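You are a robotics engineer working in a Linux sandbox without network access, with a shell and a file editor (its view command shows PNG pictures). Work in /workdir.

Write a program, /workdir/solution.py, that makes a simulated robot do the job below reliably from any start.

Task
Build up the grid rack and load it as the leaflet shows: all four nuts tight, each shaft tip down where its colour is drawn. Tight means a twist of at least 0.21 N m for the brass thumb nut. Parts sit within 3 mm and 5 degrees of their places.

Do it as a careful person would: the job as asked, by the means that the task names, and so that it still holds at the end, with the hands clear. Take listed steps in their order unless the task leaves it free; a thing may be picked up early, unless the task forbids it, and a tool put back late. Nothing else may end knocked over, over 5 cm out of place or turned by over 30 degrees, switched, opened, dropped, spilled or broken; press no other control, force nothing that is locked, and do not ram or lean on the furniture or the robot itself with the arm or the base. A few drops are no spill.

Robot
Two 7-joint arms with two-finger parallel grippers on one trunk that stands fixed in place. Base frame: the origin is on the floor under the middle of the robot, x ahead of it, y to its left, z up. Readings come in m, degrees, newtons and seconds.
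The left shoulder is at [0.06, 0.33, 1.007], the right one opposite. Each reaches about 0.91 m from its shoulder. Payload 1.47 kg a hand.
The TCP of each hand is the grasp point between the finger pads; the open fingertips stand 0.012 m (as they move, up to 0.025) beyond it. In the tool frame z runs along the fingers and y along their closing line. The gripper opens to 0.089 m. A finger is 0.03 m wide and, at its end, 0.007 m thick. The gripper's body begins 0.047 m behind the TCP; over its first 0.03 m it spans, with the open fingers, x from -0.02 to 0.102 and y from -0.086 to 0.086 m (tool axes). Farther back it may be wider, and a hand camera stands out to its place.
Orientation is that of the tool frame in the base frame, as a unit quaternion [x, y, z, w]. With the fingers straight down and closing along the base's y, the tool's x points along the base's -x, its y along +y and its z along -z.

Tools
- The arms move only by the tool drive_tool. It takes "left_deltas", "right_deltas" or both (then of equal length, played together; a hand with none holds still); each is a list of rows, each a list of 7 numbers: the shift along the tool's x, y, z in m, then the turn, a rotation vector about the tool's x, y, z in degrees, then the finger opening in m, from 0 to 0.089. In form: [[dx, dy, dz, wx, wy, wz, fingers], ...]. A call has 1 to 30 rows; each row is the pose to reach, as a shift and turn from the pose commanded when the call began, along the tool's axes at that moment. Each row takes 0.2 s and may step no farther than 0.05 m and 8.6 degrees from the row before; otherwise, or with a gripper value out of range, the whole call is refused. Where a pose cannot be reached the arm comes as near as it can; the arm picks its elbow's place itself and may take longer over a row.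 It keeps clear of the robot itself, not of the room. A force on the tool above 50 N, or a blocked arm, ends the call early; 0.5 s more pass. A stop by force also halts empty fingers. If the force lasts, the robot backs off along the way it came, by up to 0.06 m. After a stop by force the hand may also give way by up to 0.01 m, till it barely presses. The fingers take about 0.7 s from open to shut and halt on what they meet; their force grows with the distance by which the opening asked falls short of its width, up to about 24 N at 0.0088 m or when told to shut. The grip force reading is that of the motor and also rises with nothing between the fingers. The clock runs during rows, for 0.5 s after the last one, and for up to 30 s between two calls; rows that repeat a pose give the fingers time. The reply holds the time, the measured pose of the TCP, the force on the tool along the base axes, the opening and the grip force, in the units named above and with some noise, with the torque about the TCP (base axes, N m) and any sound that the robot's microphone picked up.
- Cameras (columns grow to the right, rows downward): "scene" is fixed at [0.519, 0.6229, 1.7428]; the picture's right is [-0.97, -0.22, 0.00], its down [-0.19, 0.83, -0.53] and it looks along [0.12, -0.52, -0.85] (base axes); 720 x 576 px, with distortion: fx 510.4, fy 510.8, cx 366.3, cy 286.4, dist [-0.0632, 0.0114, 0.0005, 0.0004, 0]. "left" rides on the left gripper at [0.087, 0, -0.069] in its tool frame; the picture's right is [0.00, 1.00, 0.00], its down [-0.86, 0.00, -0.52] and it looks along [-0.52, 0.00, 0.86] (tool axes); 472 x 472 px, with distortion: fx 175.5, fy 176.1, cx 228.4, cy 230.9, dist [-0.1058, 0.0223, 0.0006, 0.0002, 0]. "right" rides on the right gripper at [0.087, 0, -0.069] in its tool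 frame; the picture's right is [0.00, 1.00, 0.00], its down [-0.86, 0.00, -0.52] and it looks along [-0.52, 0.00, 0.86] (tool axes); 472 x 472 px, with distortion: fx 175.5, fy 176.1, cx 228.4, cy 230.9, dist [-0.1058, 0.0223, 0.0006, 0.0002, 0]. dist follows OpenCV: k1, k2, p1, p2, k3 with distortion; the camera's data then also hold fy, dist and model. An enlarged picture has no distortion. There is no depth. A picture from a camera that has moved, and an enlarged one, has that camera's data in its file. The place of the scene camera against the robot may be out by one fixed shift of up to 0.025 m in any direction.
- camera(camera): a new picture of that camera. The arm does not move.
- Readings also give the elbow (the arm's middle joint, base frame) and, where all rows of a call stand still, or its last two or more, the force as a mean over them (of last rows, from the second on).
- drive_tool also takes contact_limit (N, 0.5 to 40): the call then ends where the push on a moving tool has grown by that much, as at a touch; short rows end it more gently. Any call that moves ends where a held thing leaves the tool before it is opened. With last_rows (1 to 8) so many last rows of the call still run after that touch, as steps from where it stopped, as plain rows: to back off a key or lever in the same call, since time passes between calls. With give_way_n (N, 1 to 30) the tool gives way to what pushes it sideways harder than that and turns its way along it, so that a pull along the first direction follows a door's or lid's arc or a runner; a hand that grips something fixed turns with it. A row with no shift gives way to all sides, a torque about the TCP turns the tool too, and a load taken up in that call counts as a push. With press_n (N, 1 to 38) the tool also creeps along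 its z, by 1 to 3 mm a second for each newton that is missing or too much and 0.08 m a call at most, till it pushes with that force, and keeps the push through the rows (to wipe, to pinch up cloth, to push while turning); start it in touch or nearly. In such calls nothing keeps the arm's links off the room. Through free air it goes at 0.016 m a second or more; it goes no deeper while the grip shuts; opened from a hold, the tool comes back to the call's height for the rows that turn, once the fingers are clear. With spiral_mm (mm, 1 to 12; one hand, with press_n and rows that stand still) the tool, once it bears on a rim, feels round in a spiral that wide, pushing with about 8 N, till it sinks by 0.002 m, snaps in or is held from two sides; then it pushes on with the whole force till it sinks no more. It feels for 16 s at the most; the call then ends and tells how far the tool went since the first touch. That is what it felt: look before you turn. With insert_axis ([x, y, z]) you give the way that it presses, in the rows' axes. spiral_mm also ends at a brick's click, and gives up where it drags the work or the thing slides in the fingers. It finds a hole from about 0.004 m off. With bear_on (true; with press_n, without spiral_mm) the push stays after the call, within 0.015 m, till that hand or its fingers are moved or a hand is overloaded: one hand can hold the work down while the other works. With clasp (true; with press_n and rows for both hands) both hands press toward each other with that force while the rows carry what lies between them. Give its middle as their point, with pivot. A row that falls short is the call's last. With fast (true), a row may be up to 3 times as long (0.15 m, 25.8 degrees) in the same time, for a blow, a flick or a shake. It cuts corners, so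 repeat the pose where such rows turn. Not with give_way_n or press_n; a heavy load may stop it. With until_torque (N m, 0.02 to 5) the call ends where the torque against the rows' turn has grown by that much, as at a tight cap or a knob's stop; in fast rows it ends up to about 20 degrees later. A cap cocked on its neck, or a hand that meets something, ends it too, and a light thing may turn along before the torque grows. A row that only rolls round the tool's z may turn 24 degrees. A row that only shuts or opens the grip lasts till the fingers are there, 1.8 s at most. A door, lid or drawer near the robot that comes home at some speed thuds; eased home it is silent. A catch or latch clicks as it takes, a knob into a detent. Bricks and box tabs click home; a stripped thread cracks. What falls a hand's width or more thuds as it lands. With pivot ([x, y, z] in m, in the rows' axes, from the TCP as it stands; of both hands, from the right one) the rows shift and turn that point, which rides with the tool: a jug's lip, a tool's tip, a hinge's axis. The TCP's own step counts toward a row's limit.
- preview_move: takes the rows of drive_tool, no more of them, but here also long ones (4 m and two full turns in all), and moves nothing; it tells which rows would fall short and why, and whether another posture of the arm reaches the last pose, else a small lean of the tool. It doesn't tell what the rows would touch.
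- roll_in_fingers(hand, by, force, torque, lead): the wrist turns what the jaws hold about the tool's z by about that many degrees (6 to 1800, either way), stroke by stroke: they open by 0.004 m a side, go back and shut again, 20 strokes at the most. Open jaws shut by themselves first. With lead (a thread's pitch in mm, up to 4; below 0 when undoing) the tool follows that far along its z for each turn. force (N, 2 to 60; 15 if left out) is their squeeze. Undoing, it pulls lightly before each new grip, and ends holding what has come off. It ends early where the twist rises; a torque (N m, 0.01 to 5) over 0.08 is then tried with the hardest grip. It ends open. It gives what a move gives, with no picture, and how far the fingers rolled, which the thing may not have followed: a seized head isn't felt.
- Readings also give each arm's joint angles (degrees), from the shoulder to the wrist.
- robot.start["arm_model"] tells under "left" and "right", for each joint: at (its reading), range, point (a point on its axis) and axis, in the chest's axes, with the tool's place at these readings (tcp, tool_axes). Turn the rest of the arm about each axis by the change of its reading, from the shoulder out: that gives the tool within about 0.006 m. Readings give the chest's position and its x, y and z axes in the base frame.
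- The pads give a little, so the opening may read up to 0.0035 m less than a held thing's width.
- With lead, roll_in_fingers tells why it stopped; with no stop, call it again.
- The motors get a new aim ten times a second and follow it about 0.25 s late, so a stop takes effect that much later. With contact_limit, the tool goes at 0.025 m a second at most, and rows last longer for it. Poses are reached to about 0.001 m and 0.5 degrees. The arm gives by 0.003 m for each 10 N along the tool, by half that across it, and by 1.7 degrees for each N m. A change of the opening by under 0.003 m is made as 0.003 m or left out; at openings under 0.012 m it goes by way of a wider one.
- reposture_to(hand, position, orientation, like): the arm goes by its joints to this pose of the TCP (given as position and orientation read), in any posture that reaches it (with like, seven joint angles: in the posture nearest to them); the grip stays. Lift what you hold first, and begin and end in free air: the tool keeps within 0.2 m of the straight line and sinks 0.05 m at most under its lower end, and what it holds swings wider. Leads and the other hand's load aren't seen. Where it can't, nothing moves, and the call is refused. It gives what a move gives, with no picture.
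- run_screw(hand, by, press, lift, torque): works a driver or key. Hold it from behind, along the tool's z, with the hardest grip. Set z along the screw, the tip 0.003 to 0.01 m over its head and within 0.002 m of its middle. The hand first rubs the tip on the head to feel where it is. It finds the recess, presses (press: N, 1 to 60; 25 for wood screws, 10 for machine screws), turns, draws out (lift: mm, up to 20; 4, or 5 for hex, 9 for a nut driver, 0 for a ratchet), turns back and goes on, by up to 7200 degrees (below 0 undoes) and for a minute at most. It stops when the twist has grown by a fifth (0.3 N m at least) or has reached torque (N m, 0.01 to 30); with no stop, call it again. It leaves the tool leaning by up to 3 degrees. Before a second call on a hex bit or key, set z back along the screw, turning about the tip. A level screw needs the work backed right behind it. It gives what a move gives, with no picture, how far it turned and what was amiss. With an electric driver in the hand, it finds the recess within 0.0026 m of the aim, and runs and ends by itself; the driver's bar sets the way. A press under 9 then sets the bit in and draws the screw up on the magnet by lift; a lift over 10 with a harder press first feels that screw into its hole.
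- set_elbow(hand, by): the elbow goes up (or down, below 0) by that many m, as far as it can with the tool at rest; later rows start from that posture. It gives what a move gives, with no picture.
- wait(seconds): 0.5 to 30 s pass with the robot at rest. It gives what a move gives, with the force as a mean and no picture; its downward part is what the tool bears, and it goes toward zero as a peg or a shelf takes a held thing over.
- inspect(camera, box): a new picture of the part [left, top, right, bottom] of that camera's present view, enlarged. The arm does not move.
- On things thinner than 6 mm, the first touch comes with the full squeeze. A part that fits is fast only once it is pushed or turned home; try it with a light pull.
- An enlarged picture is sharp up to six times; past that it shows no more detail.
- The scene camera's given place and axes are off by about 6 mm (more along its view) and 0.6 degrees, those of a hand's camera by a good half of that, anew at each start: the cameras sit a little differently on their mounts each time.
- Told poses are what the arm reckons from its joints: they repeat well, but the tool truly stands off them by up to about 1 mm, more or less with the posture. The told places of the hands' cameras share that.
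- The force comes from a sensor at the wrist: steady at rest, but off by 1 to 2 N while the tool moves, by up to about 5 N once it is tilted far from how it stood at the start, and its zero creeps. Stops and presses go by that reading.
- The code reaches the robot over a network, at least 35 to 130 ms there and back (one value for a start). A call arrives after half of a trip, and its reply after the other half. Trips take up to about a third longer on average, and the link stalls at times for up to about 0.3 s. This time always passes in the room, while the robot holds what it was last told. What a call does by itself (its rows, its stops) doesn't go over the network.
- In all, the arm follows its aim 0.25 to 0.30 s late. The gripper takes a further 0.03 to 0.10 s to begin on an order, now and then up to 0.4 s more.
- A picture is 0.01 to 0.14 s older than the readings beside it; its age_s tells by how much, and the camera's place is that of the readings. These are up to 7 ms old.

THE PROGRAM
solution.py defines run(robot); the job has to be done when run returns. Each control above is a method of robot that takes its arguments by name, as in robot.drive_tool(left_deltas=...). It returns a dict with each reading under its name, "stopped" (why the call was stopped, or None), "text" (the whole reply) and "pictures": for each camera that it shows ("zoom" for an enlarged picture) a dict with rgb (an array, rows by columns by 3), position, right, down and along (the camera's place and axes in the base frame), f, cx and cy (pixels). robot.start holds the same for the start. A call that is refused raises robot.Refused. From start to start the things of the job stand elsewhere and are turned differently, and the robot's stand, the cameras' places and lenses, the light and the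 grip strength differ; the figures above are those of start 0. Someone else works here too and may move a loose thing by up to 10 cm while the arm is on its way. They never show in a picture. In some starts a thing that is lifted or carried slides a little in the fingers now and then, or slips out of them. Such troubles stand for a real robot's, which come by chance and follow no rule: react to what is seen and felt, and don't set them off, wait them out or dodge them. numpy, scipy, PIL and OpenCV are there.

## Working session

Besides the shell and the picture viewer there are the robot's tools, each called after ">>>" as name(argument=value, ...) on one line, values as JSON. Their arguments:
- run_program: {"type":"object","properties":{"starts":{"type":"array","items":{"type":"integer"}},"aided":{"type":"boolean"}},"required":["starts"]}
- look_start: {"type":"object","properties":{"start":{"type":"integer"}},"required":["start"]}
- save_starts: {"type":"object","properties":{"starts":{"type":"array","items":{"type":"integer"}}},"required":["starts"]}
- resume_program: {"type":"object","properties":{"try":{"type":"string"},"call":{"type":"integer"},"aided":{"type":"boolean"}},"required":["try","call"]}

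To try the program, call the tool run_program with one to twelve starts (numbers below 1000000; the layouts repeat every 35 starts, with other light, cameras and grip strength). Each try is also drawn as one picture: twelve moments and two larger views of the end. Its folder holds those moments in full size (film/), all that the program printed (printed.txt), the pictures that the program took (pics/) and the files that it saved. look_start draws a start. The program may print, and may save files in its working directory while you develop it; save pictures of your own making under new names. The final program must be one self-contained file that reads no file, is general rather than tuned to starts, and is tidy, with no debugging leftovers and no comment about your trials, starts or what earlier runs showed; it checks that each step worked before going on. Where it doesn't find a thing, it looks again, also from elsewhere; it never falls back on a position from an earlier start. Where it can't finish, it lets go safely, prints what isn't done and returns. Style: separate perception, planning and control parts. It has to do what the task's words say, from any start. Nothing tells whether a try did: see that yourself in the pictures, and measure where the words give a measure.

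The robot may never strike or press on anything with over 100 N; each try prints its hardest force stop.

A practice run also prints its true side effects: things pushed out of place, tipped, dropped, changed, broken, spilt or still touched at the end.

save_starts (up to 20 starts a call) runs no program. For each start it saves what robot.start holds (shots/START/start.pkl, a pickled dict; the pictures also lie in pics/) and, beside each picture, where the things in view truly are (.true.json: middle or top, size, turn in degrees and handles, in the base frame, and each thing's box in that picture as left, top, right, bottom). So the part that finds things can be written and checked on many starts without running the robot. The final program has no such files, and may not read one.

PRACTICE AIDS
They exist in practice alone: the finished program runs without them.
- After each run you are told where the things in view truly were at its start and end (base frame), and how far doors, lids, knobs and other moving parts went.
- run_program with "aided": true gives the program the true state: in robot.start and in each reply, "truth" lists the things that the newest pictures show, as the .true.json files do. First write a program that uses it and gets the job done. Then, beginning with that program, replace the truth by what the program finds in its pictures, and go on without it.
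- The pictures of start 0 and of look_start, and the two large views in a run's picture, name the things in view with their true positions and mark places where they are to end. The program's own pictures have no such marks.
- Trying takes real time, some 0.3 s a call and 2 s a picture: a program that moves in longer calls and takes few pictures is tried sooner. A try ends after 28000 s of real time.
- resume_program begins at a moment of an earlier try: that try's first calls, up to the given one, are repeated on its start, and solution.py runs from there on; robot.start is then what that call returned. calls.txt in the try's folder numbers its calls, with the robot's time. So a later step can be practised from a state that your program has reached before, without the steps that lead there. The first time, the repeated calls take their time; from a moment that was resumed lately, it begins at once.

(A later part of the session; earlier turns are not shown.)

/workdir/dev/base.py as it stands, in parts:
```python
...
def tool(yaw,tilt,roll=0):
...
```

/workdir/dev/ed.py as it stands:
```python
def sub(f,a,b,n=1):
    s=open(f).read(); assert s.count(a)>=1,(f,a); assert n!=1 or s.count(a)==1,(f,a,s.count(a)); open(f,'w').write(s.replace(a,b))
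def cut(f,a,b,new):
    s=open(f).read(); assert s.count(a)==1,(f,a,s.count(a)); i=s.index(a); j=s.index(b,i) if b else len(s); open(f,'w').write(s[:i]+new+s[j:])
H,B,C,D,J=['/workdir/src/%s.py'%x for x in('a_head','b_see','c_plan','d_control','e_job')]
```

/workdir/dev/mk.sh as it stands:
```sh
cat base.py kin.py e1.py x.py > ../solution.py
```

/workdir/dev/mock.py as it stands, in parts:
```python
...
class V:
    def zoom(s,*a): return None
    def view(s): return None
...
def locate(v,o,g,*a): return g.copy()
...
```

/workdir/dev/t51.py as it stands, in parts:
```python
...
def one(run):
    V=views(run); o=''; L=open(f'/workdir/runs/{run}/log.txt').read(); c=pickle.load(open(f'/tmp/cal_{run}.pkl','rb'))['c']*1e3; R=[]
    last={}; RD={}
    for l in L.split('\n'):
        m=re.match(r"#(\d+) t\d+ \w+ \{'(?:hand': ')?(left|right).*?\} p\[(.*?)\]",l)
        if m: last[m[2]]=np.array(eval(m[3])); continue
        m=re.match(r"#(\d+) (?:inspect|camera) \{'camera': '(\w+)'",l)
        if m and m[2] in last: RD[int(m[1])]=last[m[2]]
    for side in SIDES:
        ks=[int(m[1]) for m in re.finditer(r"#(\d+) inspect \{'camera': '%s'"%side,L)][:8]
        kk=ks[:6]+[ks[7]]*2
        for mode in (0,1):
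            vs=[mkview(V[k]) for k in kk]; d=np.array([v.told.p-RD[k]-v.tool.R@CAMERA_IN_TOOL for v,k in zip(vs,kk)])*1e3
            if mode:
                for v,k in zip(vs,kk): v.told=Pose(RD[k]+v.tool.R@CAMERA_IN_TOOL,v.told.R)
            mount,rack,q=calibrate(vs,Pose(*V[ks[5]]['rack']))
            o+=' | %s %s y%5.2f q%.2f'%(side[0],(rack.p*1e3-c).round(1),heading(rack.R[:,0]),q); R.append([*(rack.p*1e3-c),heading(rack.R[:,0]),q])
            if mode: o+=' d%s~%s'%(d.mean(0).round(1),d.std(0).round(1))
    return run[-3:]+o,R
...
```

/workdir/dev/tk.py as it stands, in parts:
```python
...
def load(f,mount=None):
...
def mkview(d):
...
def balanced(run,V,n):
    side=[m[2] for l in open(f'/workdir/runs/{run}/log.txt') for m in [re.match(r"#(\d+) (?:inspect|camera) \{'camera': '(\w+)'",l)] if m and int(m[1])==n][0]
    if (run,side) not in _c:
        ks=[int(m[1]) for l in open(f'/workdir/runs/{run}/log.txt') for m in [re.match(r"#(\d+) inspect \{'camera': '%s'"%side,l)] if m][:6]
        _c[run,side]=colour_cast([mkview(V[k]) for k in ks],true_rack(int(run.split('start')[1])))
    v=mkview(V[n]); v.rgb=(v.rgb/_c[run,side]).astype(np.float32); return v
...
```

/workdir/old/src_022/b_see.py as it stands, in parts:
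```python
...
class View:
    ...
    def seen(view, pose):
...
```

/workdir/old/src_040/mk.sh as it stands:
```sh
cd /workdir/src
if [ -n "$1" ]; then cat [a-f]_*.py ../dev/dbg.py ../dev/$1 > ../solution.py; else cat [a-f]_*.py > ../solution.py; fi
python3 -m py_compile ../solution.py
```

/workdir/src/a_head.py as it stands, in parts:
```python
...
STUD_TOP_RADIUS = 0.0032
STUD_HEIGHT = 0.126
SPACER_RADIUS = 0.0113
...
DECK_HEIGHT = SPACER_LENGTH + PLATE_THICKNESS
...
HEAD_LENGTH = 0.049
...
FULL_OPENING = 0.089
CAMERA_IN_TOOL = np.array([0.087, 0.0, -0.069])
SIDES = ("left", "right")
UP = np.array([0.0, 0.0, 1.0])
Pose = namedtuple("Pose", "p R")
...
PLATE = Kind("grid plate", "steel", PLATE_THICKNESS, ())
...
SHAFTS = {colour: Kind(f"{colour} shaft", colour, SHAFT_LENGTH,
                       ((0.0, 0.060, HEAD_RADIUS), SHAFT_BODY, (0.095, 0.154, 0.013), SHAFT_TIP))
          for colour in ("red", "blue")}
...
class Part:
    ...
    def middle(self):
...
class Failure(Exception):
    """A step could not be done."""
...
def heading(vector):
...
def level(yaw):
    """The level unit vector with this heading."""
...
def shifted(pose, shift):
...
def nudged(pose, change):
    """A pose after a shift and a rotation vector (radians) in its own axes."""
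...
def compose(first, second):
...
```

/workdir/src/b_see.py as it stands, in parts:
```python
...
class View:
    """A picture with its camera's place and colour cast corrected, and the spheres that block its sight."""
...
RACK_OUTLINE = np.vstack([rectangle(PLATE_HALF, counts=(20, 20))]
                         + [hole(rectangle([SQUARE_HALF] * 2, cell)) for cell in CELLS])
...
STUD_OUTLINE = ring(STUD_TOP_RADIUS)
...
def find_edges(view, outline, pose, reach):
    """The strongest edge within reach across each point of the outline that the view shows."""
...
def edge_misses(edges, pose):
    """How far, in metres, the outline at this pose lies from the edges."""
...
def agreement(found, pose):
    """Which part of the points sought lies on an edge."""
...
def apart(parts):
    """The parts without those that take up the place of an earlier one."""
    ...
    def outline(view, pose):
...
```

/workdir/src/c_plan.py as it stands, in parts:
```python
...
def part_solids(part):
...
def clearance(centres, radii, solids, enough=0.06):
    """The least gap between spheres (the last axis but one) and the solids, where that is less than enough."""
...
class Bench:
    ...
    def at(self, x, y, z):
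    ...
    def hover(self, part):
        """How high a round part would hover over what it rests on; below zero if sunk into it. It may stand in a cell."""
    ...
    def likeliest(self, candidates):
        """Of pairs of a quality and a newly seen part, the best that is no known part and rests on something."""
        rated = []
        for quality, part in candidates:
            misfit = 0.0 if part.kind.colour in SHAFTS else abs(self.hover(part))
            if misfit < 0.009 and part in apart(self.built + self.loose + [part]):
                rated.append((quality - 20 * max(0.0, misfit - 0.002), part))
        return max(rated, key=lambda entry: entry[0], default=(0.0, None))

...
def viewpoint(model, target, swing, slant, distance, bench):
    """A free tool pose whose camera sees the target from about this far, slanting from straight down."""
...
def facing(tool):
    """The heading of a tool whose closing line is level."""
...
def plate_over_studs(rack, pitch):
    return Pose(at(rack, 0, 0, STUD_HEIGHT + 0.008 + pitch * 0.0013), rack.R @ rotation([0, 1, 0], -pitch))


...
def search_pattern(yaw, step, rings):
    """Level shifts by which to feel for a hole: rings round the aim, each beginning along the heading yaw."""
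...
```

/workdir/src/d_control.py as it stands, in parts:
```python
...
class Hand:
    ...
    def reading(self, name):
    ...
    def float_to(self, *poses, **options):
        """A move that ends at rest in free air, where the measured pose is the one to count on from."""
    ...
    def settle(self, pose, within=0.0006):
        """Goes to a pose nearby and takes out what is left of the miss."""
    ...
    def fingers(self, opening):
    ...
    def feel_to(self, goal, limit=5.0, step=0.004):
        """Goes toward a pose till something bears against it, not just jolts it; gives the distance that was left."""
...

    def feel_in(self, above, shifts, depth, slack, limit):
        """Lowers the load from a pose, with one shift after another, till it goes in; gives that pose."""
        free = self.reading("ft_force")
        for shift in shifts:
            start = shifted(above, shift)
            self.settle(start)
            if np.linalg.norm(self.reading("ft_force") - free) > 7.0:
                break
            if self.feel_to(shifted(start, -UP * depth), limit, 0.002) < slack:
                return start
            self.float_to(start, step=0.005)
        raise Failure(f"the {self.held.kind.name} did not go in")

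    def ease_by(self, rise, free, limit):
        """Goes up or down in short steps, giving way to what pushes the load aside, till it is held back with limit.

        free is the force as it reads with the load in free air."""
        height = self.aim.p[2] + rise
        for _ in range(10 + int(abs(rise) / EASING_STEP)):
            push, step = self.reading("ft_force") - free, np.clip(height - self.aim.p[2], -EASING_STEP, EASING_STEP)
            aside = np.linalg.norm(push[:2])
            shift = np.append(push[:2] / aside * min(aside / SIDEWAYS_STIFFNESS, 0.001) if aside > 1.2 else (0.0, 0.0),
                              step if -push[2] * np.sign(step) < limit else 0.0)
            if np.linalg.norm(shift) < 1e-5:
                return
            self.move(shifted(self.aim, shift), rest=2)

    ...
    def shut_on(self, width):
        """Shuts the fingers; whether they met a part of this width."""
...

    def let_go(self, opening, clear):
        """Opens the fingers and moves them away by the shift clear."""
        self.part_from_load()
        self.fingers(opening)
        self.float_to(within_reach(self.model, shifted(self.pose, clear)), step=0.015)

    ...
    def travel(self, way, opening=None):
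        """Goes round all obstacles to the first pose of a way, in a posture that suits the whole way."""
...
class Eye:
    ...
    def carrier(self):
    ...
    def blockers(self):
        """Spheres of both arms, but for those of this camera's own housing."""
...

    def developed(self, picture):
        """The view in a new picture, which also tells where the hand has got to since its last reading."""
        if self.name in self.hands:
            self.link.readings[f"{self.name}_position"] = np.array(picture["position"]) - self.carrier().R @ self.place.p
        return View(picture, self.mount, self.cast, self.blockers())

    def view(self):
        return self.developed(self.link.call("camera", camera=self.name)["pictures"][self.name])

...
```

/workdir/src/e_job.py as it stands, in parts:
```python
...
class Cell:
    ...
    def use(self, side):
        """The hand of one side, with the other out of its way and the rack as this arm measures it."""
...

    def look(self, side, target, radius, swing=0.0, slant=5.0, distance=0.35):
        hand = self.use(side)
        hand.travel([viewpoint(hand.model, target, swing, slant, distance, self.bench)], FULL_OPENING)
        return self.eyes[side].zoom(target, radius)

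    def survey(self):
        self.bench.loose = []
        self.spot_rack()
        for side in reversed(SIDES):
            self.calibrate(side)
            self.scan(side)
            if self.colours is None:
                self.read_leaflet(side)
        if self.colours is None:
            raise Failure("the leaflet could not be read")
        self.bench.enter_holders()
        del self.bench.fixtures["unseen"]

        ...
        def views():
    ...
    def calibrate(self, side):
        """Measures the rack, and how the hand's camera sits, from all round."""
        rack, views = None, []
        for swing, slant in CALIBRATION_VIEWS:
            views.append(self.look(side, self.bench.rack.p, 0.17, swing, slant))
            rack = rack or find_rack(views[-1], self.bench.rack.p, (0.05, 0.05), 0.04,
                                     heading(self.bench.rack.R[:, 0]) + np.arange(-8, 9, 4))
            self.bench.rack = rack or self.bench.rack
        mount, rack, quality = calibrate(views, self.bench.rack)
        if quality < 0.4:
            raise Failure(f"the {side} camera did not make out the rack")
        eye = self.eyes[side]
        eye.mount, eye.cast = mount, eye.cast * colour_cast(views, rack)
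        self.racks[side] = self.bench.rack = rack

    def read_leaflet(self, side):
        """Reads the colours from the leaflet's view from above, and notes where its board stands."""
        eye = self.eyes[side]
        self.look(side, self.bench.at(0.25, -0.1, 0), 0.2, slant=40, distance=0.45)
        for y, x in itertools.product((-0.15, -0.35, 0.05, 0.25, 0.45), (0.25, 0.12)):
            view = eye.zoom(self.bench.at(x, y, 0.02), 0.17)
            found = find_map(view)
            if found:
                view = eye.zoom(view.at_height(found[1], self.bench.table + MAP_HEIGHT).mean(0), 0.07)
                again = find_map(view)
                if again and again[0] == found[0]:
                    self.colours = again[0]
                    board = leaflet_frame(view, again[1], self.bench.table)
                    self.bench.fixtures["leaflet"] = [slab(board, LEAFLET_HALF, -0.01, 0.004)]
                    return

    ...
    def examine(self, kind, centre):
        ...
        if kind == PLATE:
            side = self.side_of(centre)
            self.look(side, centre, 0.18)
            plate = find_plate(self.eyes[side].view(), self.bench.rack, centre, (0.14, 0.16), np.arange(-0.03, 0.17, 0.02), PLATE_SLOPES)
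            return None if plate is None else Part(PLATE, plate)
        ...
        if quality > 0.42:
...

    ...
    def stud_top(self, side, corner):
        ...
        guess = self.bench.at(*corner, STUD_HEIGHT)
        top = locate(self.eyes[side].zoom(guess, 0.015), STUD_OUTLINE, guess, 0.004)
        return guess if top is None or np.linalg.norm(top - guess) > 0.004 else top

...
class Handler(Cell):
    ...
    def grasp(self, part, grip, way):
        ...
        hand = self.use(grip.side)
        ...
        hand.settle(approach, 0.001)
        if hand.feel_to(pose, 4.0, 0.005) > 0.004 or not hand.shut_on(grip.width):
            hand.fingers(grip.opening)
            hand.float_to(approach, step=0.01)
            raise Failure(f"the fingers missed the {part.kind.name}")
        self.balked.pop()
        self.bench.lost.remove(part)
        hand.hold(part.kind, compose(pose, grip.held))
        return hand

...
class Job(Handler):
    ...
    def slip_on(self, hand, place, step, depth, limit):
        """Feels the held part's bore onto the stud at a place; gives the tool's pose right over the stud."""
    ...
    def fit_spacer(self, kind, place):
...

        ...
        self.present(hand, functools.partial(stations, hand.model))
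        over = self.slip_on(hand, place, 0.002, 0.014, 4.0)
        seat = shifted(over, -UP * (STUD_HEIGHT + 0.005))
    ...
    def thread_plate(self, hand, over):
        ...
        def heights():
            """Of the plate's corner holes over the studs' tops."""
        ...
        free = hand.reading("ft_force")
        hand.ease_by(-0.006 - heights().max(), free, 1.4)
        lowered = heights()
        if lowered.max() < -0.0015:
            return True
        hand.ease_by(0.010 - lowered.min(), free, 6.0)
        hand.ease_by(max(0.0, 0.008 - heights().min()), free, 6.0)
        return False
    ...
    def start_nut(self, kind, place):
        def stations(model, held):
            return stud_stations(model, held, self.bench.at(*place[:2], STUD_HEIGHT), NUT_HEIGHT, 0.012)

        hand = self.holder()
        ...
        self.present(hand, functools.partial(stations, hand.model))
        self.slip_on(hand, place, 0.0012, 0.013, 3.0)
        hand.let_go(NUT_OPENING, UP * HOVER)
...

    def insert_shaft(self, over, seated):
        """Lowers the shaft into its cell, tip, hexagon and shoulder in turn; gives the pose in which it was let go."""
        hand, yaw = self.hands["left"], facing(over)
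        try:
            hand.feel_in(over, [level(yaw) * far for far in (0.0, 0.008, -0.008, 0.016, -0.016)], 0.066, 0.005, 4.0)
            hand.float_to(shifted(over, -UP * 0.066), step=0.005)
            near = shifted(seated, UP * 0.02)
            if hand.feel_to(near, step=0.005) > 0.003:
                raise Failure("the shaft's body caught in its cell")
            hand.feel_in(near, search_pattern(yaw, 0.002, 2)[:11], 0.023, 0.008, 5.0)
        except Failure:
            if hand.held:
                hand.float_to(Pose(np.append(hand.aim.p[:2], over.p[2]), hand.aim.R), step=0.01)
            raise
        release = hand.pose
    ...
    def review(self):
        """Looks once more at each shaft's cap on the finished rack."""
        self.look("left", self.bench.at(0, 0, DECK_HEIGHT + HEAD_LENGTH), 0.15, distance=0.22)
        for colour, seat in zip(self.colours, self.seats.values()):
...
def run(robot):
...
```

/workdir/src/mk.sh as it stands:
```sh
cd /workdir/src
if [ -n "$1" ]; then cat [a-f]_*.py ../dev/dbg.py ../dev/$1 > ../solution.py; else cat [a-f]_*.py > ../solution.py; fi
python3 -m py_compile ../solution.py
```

```bash
cd /workdir; cat > /tmp/e.py <<'E'
exec(open('/workdir/dev/ed.py').read())
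# camera fixed to the hand's reading
cut(D,'    def developed(self, picture):','    def view(self):','''    def developed(self, picture):
        """The view in a new picture. A hand's camera is placed by that hand's reading, as it is fixed to the hand."""
        position = compose(self.carrier(), self.place).p
        return View({**picture, "position": position}, self.mount, self.cast, self.blockers())

''')
# calibration
sub(J,'''        """Measures the rack, and how the hand's camera sits, from all round."""''','''        """Measures the rack, and how the hand's camera sits, from all round. A look past the rack shows the camera's roll."""''')
sub(J,'''            self.bench.rack = rack or self.bench.rack
''','''            self.bench.rack = rack or self.bench.rack
        self.face(side, self.bench.at(-0.02, 0.28 if side == "left" else -0.28, -0.03), slant=10, distance=0.4)
        views.append(self.eyes[side].zoom(self.bench.rack.p, 0.17))
''')
cut(J,'    def look(self, side, target, radius, swing=0.0','    def survey(self):','''    def face(self, side, target, swing=0.0, slant=5.0, distance=0.35):
        hand = self.use(side)
        hand.travel([viewpoint(hand.model, target, swing, slant, distance, self.bench)], FULL_OPENING)

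    def look(self, side, target, radius, swing=0.0, slant=5.0, distance=0.35):
        self.face(side, target, swing, slant, distance)
        return self.eyes[side].zoom(target, radius)

''')
sub(J,"self.look(side, self.bench.at(0.25, -0.1, 0), 0.2, slant=40, distance=0.45)","self.face(side, self.bench.at(0.25, -0.1, 0), slant=40, distance=0.45)")
sub(J,"            self.look(side, centre, 0.18)\n","            self.face(side, centre)\n")
sub(J,'''self.look("left", self.bench.at(0, 0, DECK_HEIGHT + HEAD_LENGTH), 0.15, distance=0.22)''','''self.face("left", self.bench.at(0, 0, DECK_HEIGHT + HEAD_LENGTH), distance=0.22)''')
# stud height
sub(H,"STUD_HEIGHT = 0.126","STUD_HEIGHT = 0.129")
sub(C,"STUD_HEIGHT + 0.008 + pitch * 0.0013","STUD_HEIGHT + 0.005 + pitch * 0.0013")
sub(J,'''        top = locate(self.eyes[side].zoom(guess, 0.015), STUD_OUTLINE, guess, 0.004)
        return guess if top is None or np.linalg.norm(top - guess) > 0.004 else top''','''        top = locate(self.eyes[side].zoom(guess, 0.015), STUD_OUTLINE, guess, 0.005)
        return guess if top is None or np.linalg.norm(top - guess) > 0.005 else top''')
sub(J,"self.slip_on(hand, place, 0.002, 0.014, 4.0)","self.slip_on(hand, place, 0.002, 0.017, 4.0)")
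sub(J,"NUT_HEIGHT, 0.012)\n","NUT_HEIGHT, 0.015)\n")
sub(J,"self.slip_on(hand, place, 0.0012, 0.013, 3.0)","self.slip_on(hand, place, 0.0012, 0.016, 3.0)")
sub(J,"hand.ease_by(-0.006 - heights().max(), free, 1.4)","hand.ease_by(-0.009 - heights().max(), free, 1.4)")
sub(J,"lowered.max() < -0.0015","lowered.max() < -0.0045")
sub(J,"hand.ease_by(0.010 - lowered.min(), free, 6.0)","hand.ease_by(0.007 - lowered.min(), free, 6.0)")
sub(J,"max(0.0, 0.008 - heights().min())","max(0.0, 0.005 - heights().min())")
# feel_in
cut(D,'    def feel_in(self','    def ease_by(','''    def feel_in(self, above, shifts, depth, slack, limit):
        """Lowers the load from a pose, with one shift after another, till it goes in; gives that pose.

        It is always shifted a little above where it has touched."""
        free, rise = self.reading("ft_force"), 0.0
        for shift in shifts:
            start = shifted(above, shift)
            self.settle(shifted(start, UP * rise))
            if np.linalg.norm(self.reading("ft_force") - free) > 7.0:
                break
            left = self.feel_to(shifted(start, -UP * depth), limit, 0.002)
            if left < slack:
                return start
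            rise = max(rise, left - depth + 0.003)
            self.float_to(shifted(start, UP * rise), step=0.005)
        raise Failure(f"the {self.held.kind.name} did not go in")

''')
cut(J,'    def insert_shaft(self','        except Failure:\n            if hand.held:','''    def insert_shaft(self, over, seated):
        """Lowers the shaft through the grid plate, its tip through the lower plate and its shoulder into the cell.

        Gives the pose in which it was let go."""
        hand, yaw = self.hands["left"], facing(over)
        try:
            hand.feel_in(over, [level(yaw) * far for far in (0.0, 0.008, -0.008, 0.016, -0.016)], 0.066, 0.005, 4.0)
            hand.float_to(shifted(over, -UP * 0.066), step=0.005)
            near = shifted(seated, UP * 0.028)
            if hand.feel_to(near, step=0.005) > 0.003:
                raise Failure("the shaft's body caught in its cell")
            hand.feel_in(near, search_pattern(yaw, 0.0025, 2)[:11], 0.0155, 0.0022, 5.0)
            hand.feel_in(shifted(seated, UP * 0.0125), search_pattern(yaw, 0.002, 2)[:11], 0.0155, 0.008, 5.0)
''')
# grasp
sub(J,'''        if hand.feel_to(pose, 4.0, 0.005) > 0.004 or not hand.shut_on(grip.width):
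            hand.fingers(grip.opening)
''','''        taken = hand.take_at(pose, grip.width)
        if not taken and part.kind.colour in SHAFTS and hand.grip < grip.width < hand.opening:
            # A finger's edge has met the shaft's shoulder.
            pose = shifted(pose, -0.003 * seen.pose.R[:, 2])
            hand.fingers(grip.opening)
            taken = hand.take_at(pose, grip.width)
        if not taken:
            hand.fingers(grip.opening)
''')
sub(J,'''        self.balked.pop()
        self.bench.lost.remove(part)
''','''        self.balked.pop()
        self.finds.clear()
        self.bench.lost.remove(part)
''')
sub(D,'''    def let_go(self, opening, clear):''','''    def take_at(self, pose, width):
        """Feels its way to a pose and shuts the fingers there; whether they hold a part of this width."""
        return self.feel_to(pose, 4.0, 0.005) < 0.004 and self.shut_on(width)

    def let_go(self, opening, clear):''')
# no part inside another
sub(C,'''        rated = []
        for quality, part in candidates:
            misfit = 0.0 if part.kind.colour in SHAFTS else abs(self.hover(part))
            if misfit < 0.009 and part in apart(self.built + self.loose + [part]):
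''','''        known, rated = self.built + self.loose, []
        taken = [solid for part in known if part.kind != PLATE for solid in part_solids(part)]
        for quality, part in candidates:
            misfit = 0.0 if part.kind.colour in SHAFTS else abs(self.hover(part))
            if misfit < 0.009 and part in apart(known + [part]) and clearance(part.middle[None], 0.0, taken) > -0.004:
''')
E
python3 /tmp/e.py; grep -n "^def clearance" -A16 src/c_plan.py; grep -n "^def part_solids" -A10 src/c_plan.py; cat dev/mock.py | head -70
```

```text
87:def clearance(centres, radii, solids, enough=0.06):
88-    """The least gap between spheres (the last axis but one) and the solids, where that is less than enough."""
89-    points = centres.reshape(-1, 3)
90-    radii = np.broadcast_to(radii, centres.shape[:-1]).ravel()
91-    gap = np.full(len(points), enough)
92-    lows, highs = points.T - radii - enough, points.T + radii + enough
93-    lowest, highest = lows.min(1, initial=np.inf), highs.max(1, initial=-np.inf)
94-    for solid in solids:
95-        extent = np.abs(solid.frame.R) @ solid.half[[0, -2, -1]]
96-        low, high = solid.frame.p - extent, solid.frame.p + extent
97-        if (low < highest).all() and (high > lowest).all():
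98-            near = np.nonzero((lows[2] < high[2]) & (lows[1] < high[1]) & (highs[1] > low[1]))[0]
99-            near = near[(lows[0, near] < high[0]) & (highs[0, near] > low[0])]
100-            gap[near] = np.minimum(gap[near], depth_outside(points[near], solid) - radii[near])
101-    return gap.reshape(centres.shape[:-1]).min(-1)
102-
103-
72:def part_solids(part):
73-    if part.kind == PLATE:
74-        return [slab(part.pose, PLATE_HALF, -PLATE_THICKNESS, 0.0)]
75-    return [slab(part.pose, [radius], -bottom, -top) for top, bottom, radius in part.kind.stretches]
76-
77-
78-def depth_outside(points, solid):
79-    local = (points - solid.frame.p) @ solid.frame.R
80-    if len(solid.half) == 2:
81-        local = np.stack([np.hypot(local[..., 0], local[..., 1]), local[..., 2]], -1)
82-    out = np.abs(local) - solid.half
# kinematic stand-in for the robot: checks planning on true layouts
exec(open('/workdir/dev/tk.py').read())
exec(''.join(open(f).read() for f in sorted(glob.glob('/workdir/src/[d-f]_*.py'))))
import sys
class Mock:
    class Refused(Exception): pass
    def __init__(s,n):
        s.start=pickle.load(open(f'/workdir/shots/{n%20}/start.pkl','rb')); s.m={k:ArmModel(s.start,k) for k in SIDES}
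        s.q={k:np.array(s.start[k+'_joint angles'],float) for k in SIDES}; s.w={k:.089 for k in SIDES}; s.t=0; s.worst=[]; s.rep=0; s.width=.028
    def pose(s,k): t,R,_,_=s.m[k].forward(s.q[k][None]); return Pose(t[0],R[0])
    def reply(s,stopped=None):
        r={'stopped':stopped}
        for k in SIDES: p=s.pose(k); r.update({k+'_position':p.p,k+'_orientation':Rotation.from_matrix(p.R).as_quat(),k+'_joint angles':s.q[k],k+'_opening':s.w[k],k+'_grasp_force':25,k+'_ft_force':np.zeros(3),k+'_ft_torque':UP*.3*(s.w[k]<.03)})
        return r
    def check(s,k,Q,tag):
        h=J.hands[k]; sol=J.bench.solids(); sol=[x for x in sol if not any(x is y for y in J.bench.fixtures.get('giver',[]))]
        sp=np.vstack([hand_spheres(s.w[k])]+([finger_spheres(s.w[k])] if tag!='feel' else []))
        c,r=s.m[k].all_spheres(np.array(Q),sp); g=clearance(c,r,sol)
        o=SIDES[1-SIDES.index(k)]; c2,r2=s.m[o].all_spheres(s.q[o][None],np.vstack([hand_spheres(s.w[o]),finger_spheres(s.w[o])]))
        g2=(np.linalg.norm(c[:,:,None]-c2[0],axis=3)-r[:,None]-r2).min()
        if (g.min()<min(.004,g[0]-.001,g[-1]-.001) or g.min()<-.0015*('shaft' in STEP[0]) or g2<.004): print('   CLOSE',STEP[0],k,tag,'gap %.0f (%.0f..%.0f) other %.0f'%(g.min()*1e3,g[0]*1e3,g[-1]*1e3,g2*1e3),s.pose(k).p.round(3))
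        if np.abs(np.array(Q)[:,[2,4]]).max()>125 and STEP[0] not in s.worst: s.worst.append(STEP[0])
    def drive_tool(s,left_deltas=None,right_deltas=None,**o):
        k='left' if left_deltas else 'right'; rows=left_deltas or right_deltas; p0=s.pose(k); Q=[s.q[k]]; last=np.zeros(6); assert len(rows)<=30
        for r in rows:
            assert np.linalg.norm(r[:3]-last[:3])<.05 and angle_between(*Rotation.from_rotvec([r[3:6],last[3:]],degrees=True).as_matrix())<(25.8 if o.get('fast') else 8.6),(r,last)
            s.t+=max(.2,np.linalg.norm(r[:3]-last[:3])/.025 if 'contact_limit' in o else 0); last=np.array(r[:6])
            q,miss=s.m[k].solve(nudged(p0,np.array([*r[:3],*np.radians(r[3:6])])),s.q[k][None],8); s.q[k]=q[0]; Q.append(q[0])
        s.w[k]=rows[-1][6] or (s.width if s.w[k]>.03 or J.hands[k].held else s.w[k]); s.t+=.6
        s.check(k,Q,'feel' if o else 'move')
        if 'until_torque' in o: 
            return s.reply('torque')
        return s.reply()
    def wait(s,seconds): return s.reply()
    def reposture_to(s,hand,position,orientation,like):
        s.check(hand,np.linspace(s.q[hand],like,20),'swing'); s.q[hand]=np.array(like); s.t+=5; s.rep+=1; return s.reply()
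class V:
    def zoom(s,*a): return None
    def view(s): return None
STEP=['']
def refit(v,p): return p
def find_axis(v,k,c): return UP
def find_top(v,k,g,*a): return g.copy()
def locate(v,o,g,*a): return g.copy()
def fit_plate(v,g): return g[0]
def find_held(v,p,t,r): return p
def find_swung(v,p,t): return p
def find_end_on(v,p,w): return p
def main(n,tweak=None):
    global J
    R=Mock(n); J=Job(R); J.link.readings.update(R.reply()); J.eyes={k:V() for k in J.eyes}
    for h in J.hands.values(): h.aim=h.pose
    J.bench.__dict__.update(true_bench(n).__dict__); J.colours='red blue blue red blue red'.split(); J.racks={k:J.bench.rack for k in SIDES}
    def seek(kind,near):
        if not J.bench.lost: return False
        p=J.bench.lost[-1]; J.look(J.side_of(near),near,.1)
        for sw,sl in ((50,25),(-50,25),(0,5),(50,35),(-50,35)): J.look(J.side_of(near),np.append(near[:2],.78),.1,sw,sl)
        q=shifted(p.pose,DRAG.pop()) if DRAG else shifted(p.pose,UP*.004)
        print('   found',kind.name,(q.p-J.bench.rack.p).round(3),'lean',round(p.lean)); J.bench.loose.insert(0,Part(kind,pointing(q.p,q.R[:,2]))); return True
    J.seek=seek; DRAG=[]
    J_b=J.bearable
    def bear(d):
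        r=J_b(d)
        if r: DRAG.append(d.shift); print("   drag",d.side,d.opening,d.shift.round(3),round(d.merit,4))
        return r
    J.bearable=bear
    so=Hand.shut_on
    def shut(h,w): R.width=w; h.fingers(0.0); R.w[h.side]=w; J.link.readings.update(R.reply()); return True
    Hand.shut_on=shut
    if tweak: tweak(J)
```

```bash
cd /workdir; export OMP_NUM_THREADS=1; python3 - <<'E'
exec(open('/workdir/dev/ed.py').read())
sub(J,"0.0155, 0.0022, 5.0)","0.0155, 0.0025, 5.0)")
E
(cat dev/y.py; echo "CAP[0]=82") > dev/y2.py; sh src/mk.sh y2.py; time python3 dev/mock.py 0 | grep -v "CLOSE tighten" | tail
```

```text
start 0 [0.72 0.08 0.78]
   stroke (30, 35)
   stroke (20, 50)
   stroke (0, 65)
   stroke (0, 65)
   done t=1244 repostures 31 flipped [] picks lllllrlrlrrrrrr cpu 27
real	0m29.552s
user	0m28.869s
sys	0m0.388s
```

>>> run_program(starts=[381,355], aided=true)

```text
start 381: the program ran to its end; ended at 159 s after 82 calls; force stops 0; side effects: grid spacer is still touched; picture: runs/041_start381/film.png
truly, at the start (base frame, m): grid plate middle [0.73, 0.41, 0.763], turned -90.0 degrees; tall spacer middle [0.582, 0.487, 0.799], turned -90.0 degrees; tall spacer middle [0.582, 0.422, 0.799], turned -90.0 degrees; tall spacer middle [0.582, 0.357, 0.799], turned -90.0 degrees; tall spacer middle [0.582, 0.292, 0.799], turned -90.0 degrees; red banded shaft middle [0.66, -0.14, 0.78], turned 0.0 degrees; blue banded shaft middle [0.66, -0.198, 0.78], turned 0.0 degrees; blue banded shaft middle [0.66, -0.256, 0.78], turned 0.0 degrees; red banded shaft middle [0.66, -0.314, 0.78], turned 0.0 degrees; blue banded shaft middle [0.66, -0.372, 0.78], turned 0.0 degrees; red banded shaft middle [0.66, -0.43, 0.78], turned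 0.0 degrees; brass thumb nut middle [0.576, 0.211, 0.747], turned -122.0 degrees; brass thumb nut middle [0.572, 0.134, 0.747], turned -110.0 degrees; brass thumb nut middle [0.555, 0.019, 0.747], turned 79.0 degrees; brass thumb nut middle [0.576, -0.048, 0.747], turned 118.0 degrees
truly, at the end (base frame, m): grid plate middle [0.73, 0.41, 0.763], turned -90.0 degrees; tall spacer middle [0.582, 0.487, 0.799], turned -90.0 degrees; tall spacer middle [0.582, 0.422, 0.799], turned -90.0 degrees; tall spacer middle [0.794, 0.199, 0.973], turned -100.0 degrees; tall spacer middle [0.794, -0.039, 0.834], turned -121.0 degrees; red banded shaft middle [0.66, -0.14, 0.78], turned 0.0 degrees; blue banded shaft middle [0.66, -0.198, 0.78], turned 0.0 degrees; blue banded shaft middle [0.66, -0.256, 0.78], turned 0.0 degrees; red banded shaft middle [0.66, -0.314, 0.78], turned 0.0 degrees; blue banded shaft middle [0.66, -0.372, 0.78], turned 0.0 degrees; red banded shaft middle [0.66, -0.43, 0.78], turned 0.0 degrees; brass thumb nut middle [0.576, 0.211, 0.747], turned -122.0 degrees; brass thumb nut middle [0.572, 0.134, 0.747], turned -110.0 degrees; brass thumb nut middle [0.555, 0.019, 0.747], turned 79.0 degrees; brass thumb nut middle [0.576, -0.048, 0.747], turned 118.0 degrees; leaflet middle [1.028, 0.164, 0.873], turned -108.0 degrees
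BUG 83 install RuntimeError('call cap')
, **{f"{self.side}_deltas": rows}, **options)["stopped"]
              ~~~~~~~~~~~~~~^^^^^^^^^^^^^^^^^^^^^^^^^^^^^^^^^^^^^^^^^^^^^^^^^^^^^^^^^^
  File "solution.py", line 1838, in call
    reply = getattr(self.robot, control)(**arguments)
  File "solution.py", line 2973, in g
    if s.n>CAP[0]: raise RuntimeError('call cap')
                   ^^^^^^^^^^^^^^^^^^^^^^^^^^^^^^
RuntimeError: call cap

start 355: the program ran to its end; ended at 159 s after 82 calls; force stops 0; side effects: grid spacer is still touched; picture: runs/041_start355/film.png
truly, at the start (base frame, m): grid plate middle [0.73, 0.36, 0.763], turned -90.0 degrees; tall spacer middle [0.582, 0.437, 0.799], turned -90.0 degrees; tall spacer middle [0.582, 0.372, 0.799], turned -90.0 degrees; tall spacer middle [0.582, 0.307, 0.799], turned -90.0 degrees; tall spacer middle [0.582, 0.242, 0.799], turned -90.0 degrees; red banded shaft middle [0.66, -0.19, 0.78], turned 0.0 degrees; blue banded shaft middle [0.66, -0.248, 0.78], turned 0.0 degrees; blue banded shaft middle [0.66, -0.306, 0.78], turned 0.0 degrees; red banded shaft middle [0.66, -0.364, 0.78], turned 0.0 degrees; blue banded shaft middle [0.66, -0.422, 0.78], turned 0.0 degrees; red banded shaft middle [0.66, -0.48, 0.78], turned 0.0 degrees; brass thumb nut middle [0.57, 0.123, 0.747], turned -30.0 degrees; brass thumb nut middle [0.647, 0.235, 0.747], turned -141.0 degrees; brass thumb nut middle [0.581, 0.021, 0.747], turned -88.0 degrees; brass thumb nut middle [0.594, -0.04, 0.747], turned 60.0 degrees
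truly, at the end (base frame, m): grid plate middle [0.73, 0.36, 0.763], turned -90.0 degrees; tall spacer middle [0.582, 0.437, 0.799], turned -90.0 degrees; tall spacer middle [0.582, 0.372, 0.799], turned -90.0 degrees; tall spacer middle [0.764, 0.158, 0.979], turned -103.0 degrees; tall spacer middle [0.795, -0.089, 0.834], turned -120.0 degrees; red banded shaft middle [0.66, -0.19, 0.78], turned 0.0 degrees; blue banded shaft middle [0.66, -0.248, 0.78], turned 0.0 degrees; blue banded shaft middle [0.66, -0.306, 0.78], turned 0.0 degrees; red banded shaft middle [0.66, -0.364, 0.78], turned 0.0 degrees; blue banded shaft middle [0.66, -0.422, 0.78], turned 0.0 degrees; red banded shaft middle [0.66, -0.48, 0.78], turned 0.0 degrees; brass thumb nut middle [0.57, 0.123, 0.747], turned -30.0 degrees; brass thumb nut middle [0.647, 0.235, 0.747], turned -141.0 degrees; brass thumb nut middle [0.581, 0.021, 0.747], turned -88.0 degrees; brass thumb nut middle [0.594, -0.04, 0.747], turned 60.0 degrees; leaflet middle [1.029, 0.043, 0.873], turned -69.0 degrees
BUG 83 install RuntimeError('call cap')
, **{f"{self.side}_deltas": rows}, **options)["stopped"]
              ~~~~~~~~~~~~~~^^^^^^^^^^^^^^^^^^^^^^^^^^^^^^^^^^^^^^^^^^^^^^^^^^^^^^^^^^
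  File "solution.py", line 1838, in call
    reply = getattr(self.robot, control)(**arguments)
  File "solution.py", line 2973, in g
    if s.n>CAP[0]: raise RuntimeError('call cap')
                   ^^^^^^^^^^^^^^^^^^^^^^^^^^^^^^
RuntimeError: call cap
```

```bash
cd /workdir; grep -h ">> calibrate" runs/041_*/log.txt | cut -c1-140; python3 dev/ll.py 041_start381 75 130 120; python3 dev/ll.py 041_start355 75 130 120 | grep -v "^[0-9]"
```

```text
>> calibrate  -> [[4.0,-0.1,1.3,4.4,1.2,2.0] P([719.4,29.0,780.0] z[0.0,0.0,1.0]) 0.8903] 0.6s
>> calibrate  -> [[-4.5,4.0,7.5,-3.9,4.5,-6.8] P([720.5,30.2,777.3] z[0.0,0.0,1.0]) 0.8489] 0.8s
>> calibrate  -> [[2.3,1.3,-8.6,0.2,-2.3,8.4] P([720.4,80.0,780.5] z[0.0,0.0,1.0]) 0.8423] 0.6s
>> calibrate  -> [[-0.5,-1.0,2.6,7.3,-8.3,1.2] P([719.9,79.3,778.5] z[0.0,0.0,1.0]) 0.8922] 1.0s
55  l:4 p582.7,292.1,881.1 F0.4,-0.3,0.0 w45
56  l:4 p583.1,291.4,881.6 F0.4,0.0,0.1 w45
57  l:10,c:4.0 p582.9,291.3,836.9 F0.6,-0.5,-0.1 w45
58  l:1 p582.7,291.7,836.7 F0.5,0.5,-0.2 w23
59  l:9 p583.0,291.5,879.0 F0.2,0.0,-1.0 w23
== present [Hand partial]
60  l:30 p753.7,100.2,883.7 F0.3,-0.6,-0.9 w23
61  l:20 p766.9,-26.9,1014.6 F0.4,-0.5,-0.7 w22
T ll spacer [0.766,-0.026,0.977] yaw -120.0 tilt 1 [0.923,1.03]
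>> find_end_on  -> space[766.7,-27.5,977.1] ax[-0.006,0.003,1.0] 0.2s
>> locate [[793.8,-39.7,907.5]] -> [794.9,-40.3,907.5] 0.0s
64  l:6 p794.9,-39.2,1011.8 F0.4,-0.1,-0.8 w22
65  l:4 p795.3,-40.4,1002.3 F0.5,-0.2,-0.8 w22
66  l:4 p795.1,-39.8,1003.0 F0.7,-0.4,-0.6 w22
67  l:9,c:4.0 p795.0,-39.6,985.7 F0.2,-0.2,-0.6 w22
68  l:24,c:7.0 p795.5,-39.4,871.8 F-0.2,-0.2,3.3 w22
69  l:1 p794.7,-39.5,868.9 F0.6,-0.3,0.2 w45
70  l:7 p794.2,-39.0,928.9 F0.3,-0.2,0.0 w45
T ll spacer [0.794,-0.039,0.834] yaw -121.0 tilt 0 [0.78,0.887]
>> find_top [spacer [793.8,-39.7,884.5]] -> [794.8,-40.3,888.0] 0.0s
>> arrived  -> True 0.1s
== install [spacer [0.074 0.119 0.106] method]
>> arrived  -> False 0.0s
>> arrived  -> False 0.0s
>> workable  -> [G(left P([582.5,356.2,836.5] z[0.784,0.0,-0.621]) sp12.2 m11.8) [P([582.5,356.2,881.5] z[0.784,0.0,-0.6
== pick [space[582.5,356.2,797.5] ax[0.0,0.0,1.0] G(left P([582.5,356.2,836.5] z[0.784,0.0,-0.621]) sp12.2 m11.8)]
72  l:21 p584.4,356.9,881.1 F0.5,-0.1,0.2 w45
T ll spacer [0.582,0.357,0.799] yaw -90.0 tilt 0 [0.746,0.852]
>> refit [space[582.5,356.2,797.5] ax[0.0,0.0,1.0]] -> space[582.9,356.8,797.5] ax[0.0,0.0,1.0] 0.0s
74  l:4 p583.7,356.9,882.0 F0.6,0.0,0.0 w45
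75  l:10,c:4.0 p582.3,356.3,836.3 F0.4,0.3,0.4 w45
76  l:1 p582.2,357.2,836.0 F0.4,0.4,0.1 w23
77  l:9 p582.1,356.8,878.0 F0.6,-0.1,-1.3 w23
== present [Hand partial]
78  l:30 p764.7,211.3,1002.9 F0.2,-0.1,-1.0 w23
79  l:6 p763.9,204.4,1016.0 F0.3,0.0,-1.2 w23
T ll spacer [0.764,0.204,0.979] yaw -100.0 tilt 0 [0.926,1.032]
>> find_end_on  -> space[764.6,203.5,979.4] ax[0.005,-0.001,1.0] 0.1s
>> locate [[793.9,198.3,907.5]] -> [794.8,198.4,907.5] 0.0s
82  l:6 p794.0,198.9,1010.2 F0.5,-0.2,-0.9 w23
!! BUG Traceback (most recent call last):
File "solution.py",line 3012,in w
try: r=f(*a,**k)
~^^^^^^^^
File "solution.py",line 2633,in install
fit(kind,place)
~~~^^^^^^^^^^^^^
File "solution.py",line 2698,in fit_spacer
over = self.slip_on(hand,place,0.002,0.017,4.0)
File "solution.py",line 2687,in slip_on
>> refit [space[582.2,242.4,796.3] ax[0.0,0.0,1.0]] -> space[583.6,243.3,796.3] ax[0.0,0.0,1.0] 0.1s
== present [Hand partial]
T ll spacer [0.768,-0.073,0.978] yaw -120.0 tilt 1 [0.924,1.031]
>> find_end_on  -> space[770.0,-73.6,976.7] ax[0.012,0.006,1.0] 0.1s
>> locate [[794.6,-88.8,906.3]] -> [796.5,-89.4,906.3] 0.0s
T ll spacer [0.795,-0.089,0.834] yaw -120.0 tilt 0 [0.78,0.887]
>> find_top [spacer [794.6,-88.8,883.3]] -> [796.4,-89.2,887.1] 0.0s
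>> arrived  -> True 0.1s
== install [spacer [0.074 0.119 0.106] method]
>> arrived  -> False 0.0s
>> arrived  -> False 0.0s
>> workable  -> [G(left P([583.0,307.6,835.3] z[0.784,0.0,-0.621]) sp13.2 m11.8) [P([583.0,307.6,880.3] z[0.784,0.0,-0.6
== pick [space[583.0,307.6,796.3] ax[0.0,0.0,1.0] G(left P([583.0,307.6,835.3] z[0.784,0.0,-0.621]) sp13.2 m11.8)]
T ll spacer [0.582,0.307,0.799] yaw -90.0 tilt 0 [0.746,0.852]
>> refit [space[583.0,307.6,796.3] ax[0.0,0.0,1.0]] -> space[583.8,308.2,796.3] ax[0.0,0.0,1.0] 0.0s
== present [Hand partial]
T ll spacer [0.764,0.158,0.979] yaw -103.0 tilt 0 [0.926,1.032]
>> find_end_on  -> space[765.6,158.0,977.7] ax[-0.001,0.007,1.0] 0.0s
>> locate [[794.4,149.2,906.3]] -> [795.6,149.1,906.3] 0.0s
!! BUG Traceback (most recent call last):
File "solution.py",line 3012,in w
try: r=f(*a,**k)
~^^^^^^^^
File "solution.py",line 2633,in install
fit(kind,place)
~~~^^^^^^^^^^^^^
File "solution.py",line 2698,in fit_spacer
over = self.slip_on(hand,place,0.002,0.017,4.0)
File "solution.py",line 2686,in slip_on
```

```bash
cd /workdir; export OMP_NUM_THREADS=1; cat > dev/t52.py <<'E'
exec(open('/workdir/dev/tk.py').read())
from multiprocessing import Pool
def brinks(outline,view,pose,lim):
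    toward = (view.pose.p - pose.p) @ pose.R - outline[:, :3]
    return outline[(toward * np.cross(outline[:, 3:], UP)).sum(1) < lim * toward[:, 2]]
def cal(views, rack, lim, grow=False, drop=False):
    change = np.zeros(12)
    spread = np.array([0.004] * 3 + [0.008] * 3 + [0.05] * 3 + [0.1]+[0.001*grow,0.003*drop])
    def apply(trial):
        for view in views: view.pose = nudged(view.told, trial[:6] * spread[:6])
        return nudged(rack, np.insert(trial[6:10] * spread[6:10], 3, [0, 0]))
    for span in (0.012, 0.008, 0.005, 0.003, 0.002, 0.0015):
        pose = apply(change)
        found = [find_edges(view, brinks(RACK_OUTLINE,view,pose,lim), pose, span) for view in views]
        ex=[]
        for e in found:
            idx=cKDTree(RACK_OUTLINE[:,:3]).query(e.points)[1]; out=np.cross(RACK_OUTLINE[idx,3:],UP)
            wall=(((e.view.pose.p-pose.p)@pose.R-e.points)*out).sum(1)>0
            ex.append((out,np.outer(wall,-UP)))
        def mod(trial): return [e._replace(points=e.points+o*trial[10]*spread[10]+w*trial[11]*spread[11]) for e,(o,w) in zip(found,ex)]
        def misses(trial):
            moved = apply(trial)
            return np.concatenate([edge_misses(edges, moved) * 4 / span for edges in mod(trial)] + [0.5 * trial])
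        change = least_squares(misses, change, loss="cauchy", xtol=1e-5, ftol=1e-5).x
    pose = apply(change)
    return change*spread, pose, agreement(mod(change), pose)
MODES=[(9,0,0),(0.08,0,0),(0.0,0,0),(0.08,1,0),(9,1,1)]
def one(run):
    V=views(run); o=''; L=open(f'/workdir/runs/{run}/log.txt').read(); R=[]
    c=pickle.load(open(f'/tmp/cal_{run.replace("041","040")}.pkl','rb'))['c']*1e3
    last={}; RD={}
    for l in L.split('\n'):
        m=re.match(r"#(\d+) t\d+ \w+ \{'(?:hand': ')?(left|right).*?\} p\[(.*?)\]",l)
        if m: last[m[2]]=np.array(eval(m[3])); continue
        m=re.match(r"#(\d+) (?:inspect|camera) \{'camera': '(\w+)'",l)
        if m and m[2] in last: RD[int(m[1])]=last[m[2]]
    for side in SIDES:
        ks=[int(m[1]) for m in re.finditer(r"#(\d+) inspect \{'camera': '%s'"%side,L)][:8]
        kk=ks[:7] if run[:3]=='041' else ks[:6]+[ks[7]]*2; r=[]
        for mode in MODES:
            vs=[mkview(V[k]) for k in kk]
            for v,k in zip(vs,kk): v.told=Pose(RD[k]+v.tool.R@CAMERA_IN_TOOL,v.told.R)
            ch,rack,q=cal(vs,Pose(*V[ks[5]]['rack']),*mode)
            o+=' %5.1f'%(rack.p[2]*1e3-c[2]); r.append([*(rack.p*1e3-c),heading(rack.R[:,0]),q])
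        o+=' g%.2f d%.1f |'%tuple(ch[10:]*1e3); R.append(r)
    return run[-3:]+o,R
with Pool(2) as p:
    out=p.map(one,sorted(os.path.basename(r) for r in glob.glob('/workdir/runs/04[01]_*')))
for o,_ in out: print(o)
a=np.array([r for _,r in out]).reshape(-1,len(MODES),5); print(a.mean(0)); print(a.std(0))
E
time python3 dev/t52.py
```

```text
351  -0.5  -0.8  -0.8   0.3   0.4 g-0.60 d2.0 |  -0.6  -0.9  -0.9  -0.1  -0.0 g-0.57 d2.0 |
355  -1.7  -1.3  -1.5  -1.0  -1.0 g-0.46 d2.3 |  -1.8  -1.8  -1.9  -1.5  -1.6 g-0.47 d1.0 |
359  -1.3  -1.4  -1.4  -0.7  -0.7 g-0.56 d1.9 |  -1.4  -1.6  -1.6  -0.8  -0.7 g-0.47 d1.1 |
362  -1.7  -2.0  -2.2  -1.0  -0.9 g-0.48 d1.6 |  -0.8  -1.1  -1.0  -0.1  -0.1 g-0.49 d1.6 |
365  -2.2  -2.2  -2.2  -1.7  -1.7 g-0.43 d1.2 |  -0.6  -0.9  -0.9  -0.2  -0.0 g-0.43 d1.0 |
368  -0.5  -1.0  -1.0  -0.5  -0.4 g-0.47 d1.1 |  -0.8  -1.0  -1.0  -0.5  -0.4 g-0.42 d1.2 |
372  -1.4  -1.4  -1.3  -0.9  -0.6 g-0.55 d1.8 |  -1.2  -1.6  -1.5  -1.3  -1.2 g-0.55 d1.3 |
376  -0.1   0.0   0.0   0.6   0.5 g-0.37 d1.1 |  -0.1   0.0  -0.1   0.4   0.6 g-0.38 d2.4 |
379  -0.8  -0.8  -0.9  -0.0   0.2 g-0.47 d1.9 |  -1.0  -1.3  -1.4  -0.6  -0.6 g-0.46 d1.0 |
381  -1.0  -1.0  -1.0  -0.5  -0.5 g-0.66 d2.2 |  -1.0  -1.5  -1.4  -0.4  -0.3 g-0.53 d1.4 |
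383  -1.0  -1.2  -1.2  -0.2  -0.2 g-0.56 d1.6 |  -0.4  -0.6  -0.7   0.2   0.1 g-0.53 d1.8 |
384  -0.9  -1.0  -1.0  -0.3  -0.3 g-0.60 d1.6 |  -0.9  -1.2  -1.3  -0.2  -0.2 g-0.50 d1.0 |
355  -3.7  -3.9  -4.0  -3.5  -3.3 g-0.40 d1.8 |  -1.0  -1.1  -1.3  -0.7  -0.8 g-0.41 d0.6 |
381  -2.5  -2.4  -2.5  -1.9  -1.8 g-0.62 d1.9 |  -0.5  -0.8  -0.8  -0.0  -0.1 g-0.51 d1.0 |
[[-0.1768 -0.1496 -1.1214 -0.0117  0.8837]
 [-0.1643 -0.1851 -1.288  -0.0124  0.9065]
 [-0.1536 -0.1859 -1.3163 -0.0153  0.9253]
 [-0.1507 -0.1678 -0.6084 -0.0126  0.9716]
 [-0.1879 -0.1263 -0.5602 -0.0186  0.974 ]]
[[0.4359 0.6586 0.7539 0.0659 0.027 ]
 [0.4325 0.6604 0.7387 0.0675 0.0299]
 [0.4371 0.667  0.7491 0.0694 0.0305]
 [0.427  0.6316 0.82   0.0601 0.0187]
 [0.4276 0.6253 0.8051 0.0733 0.0154]]
real	1m3.490s
user	1m46.974s
sys	0m2.827s
```

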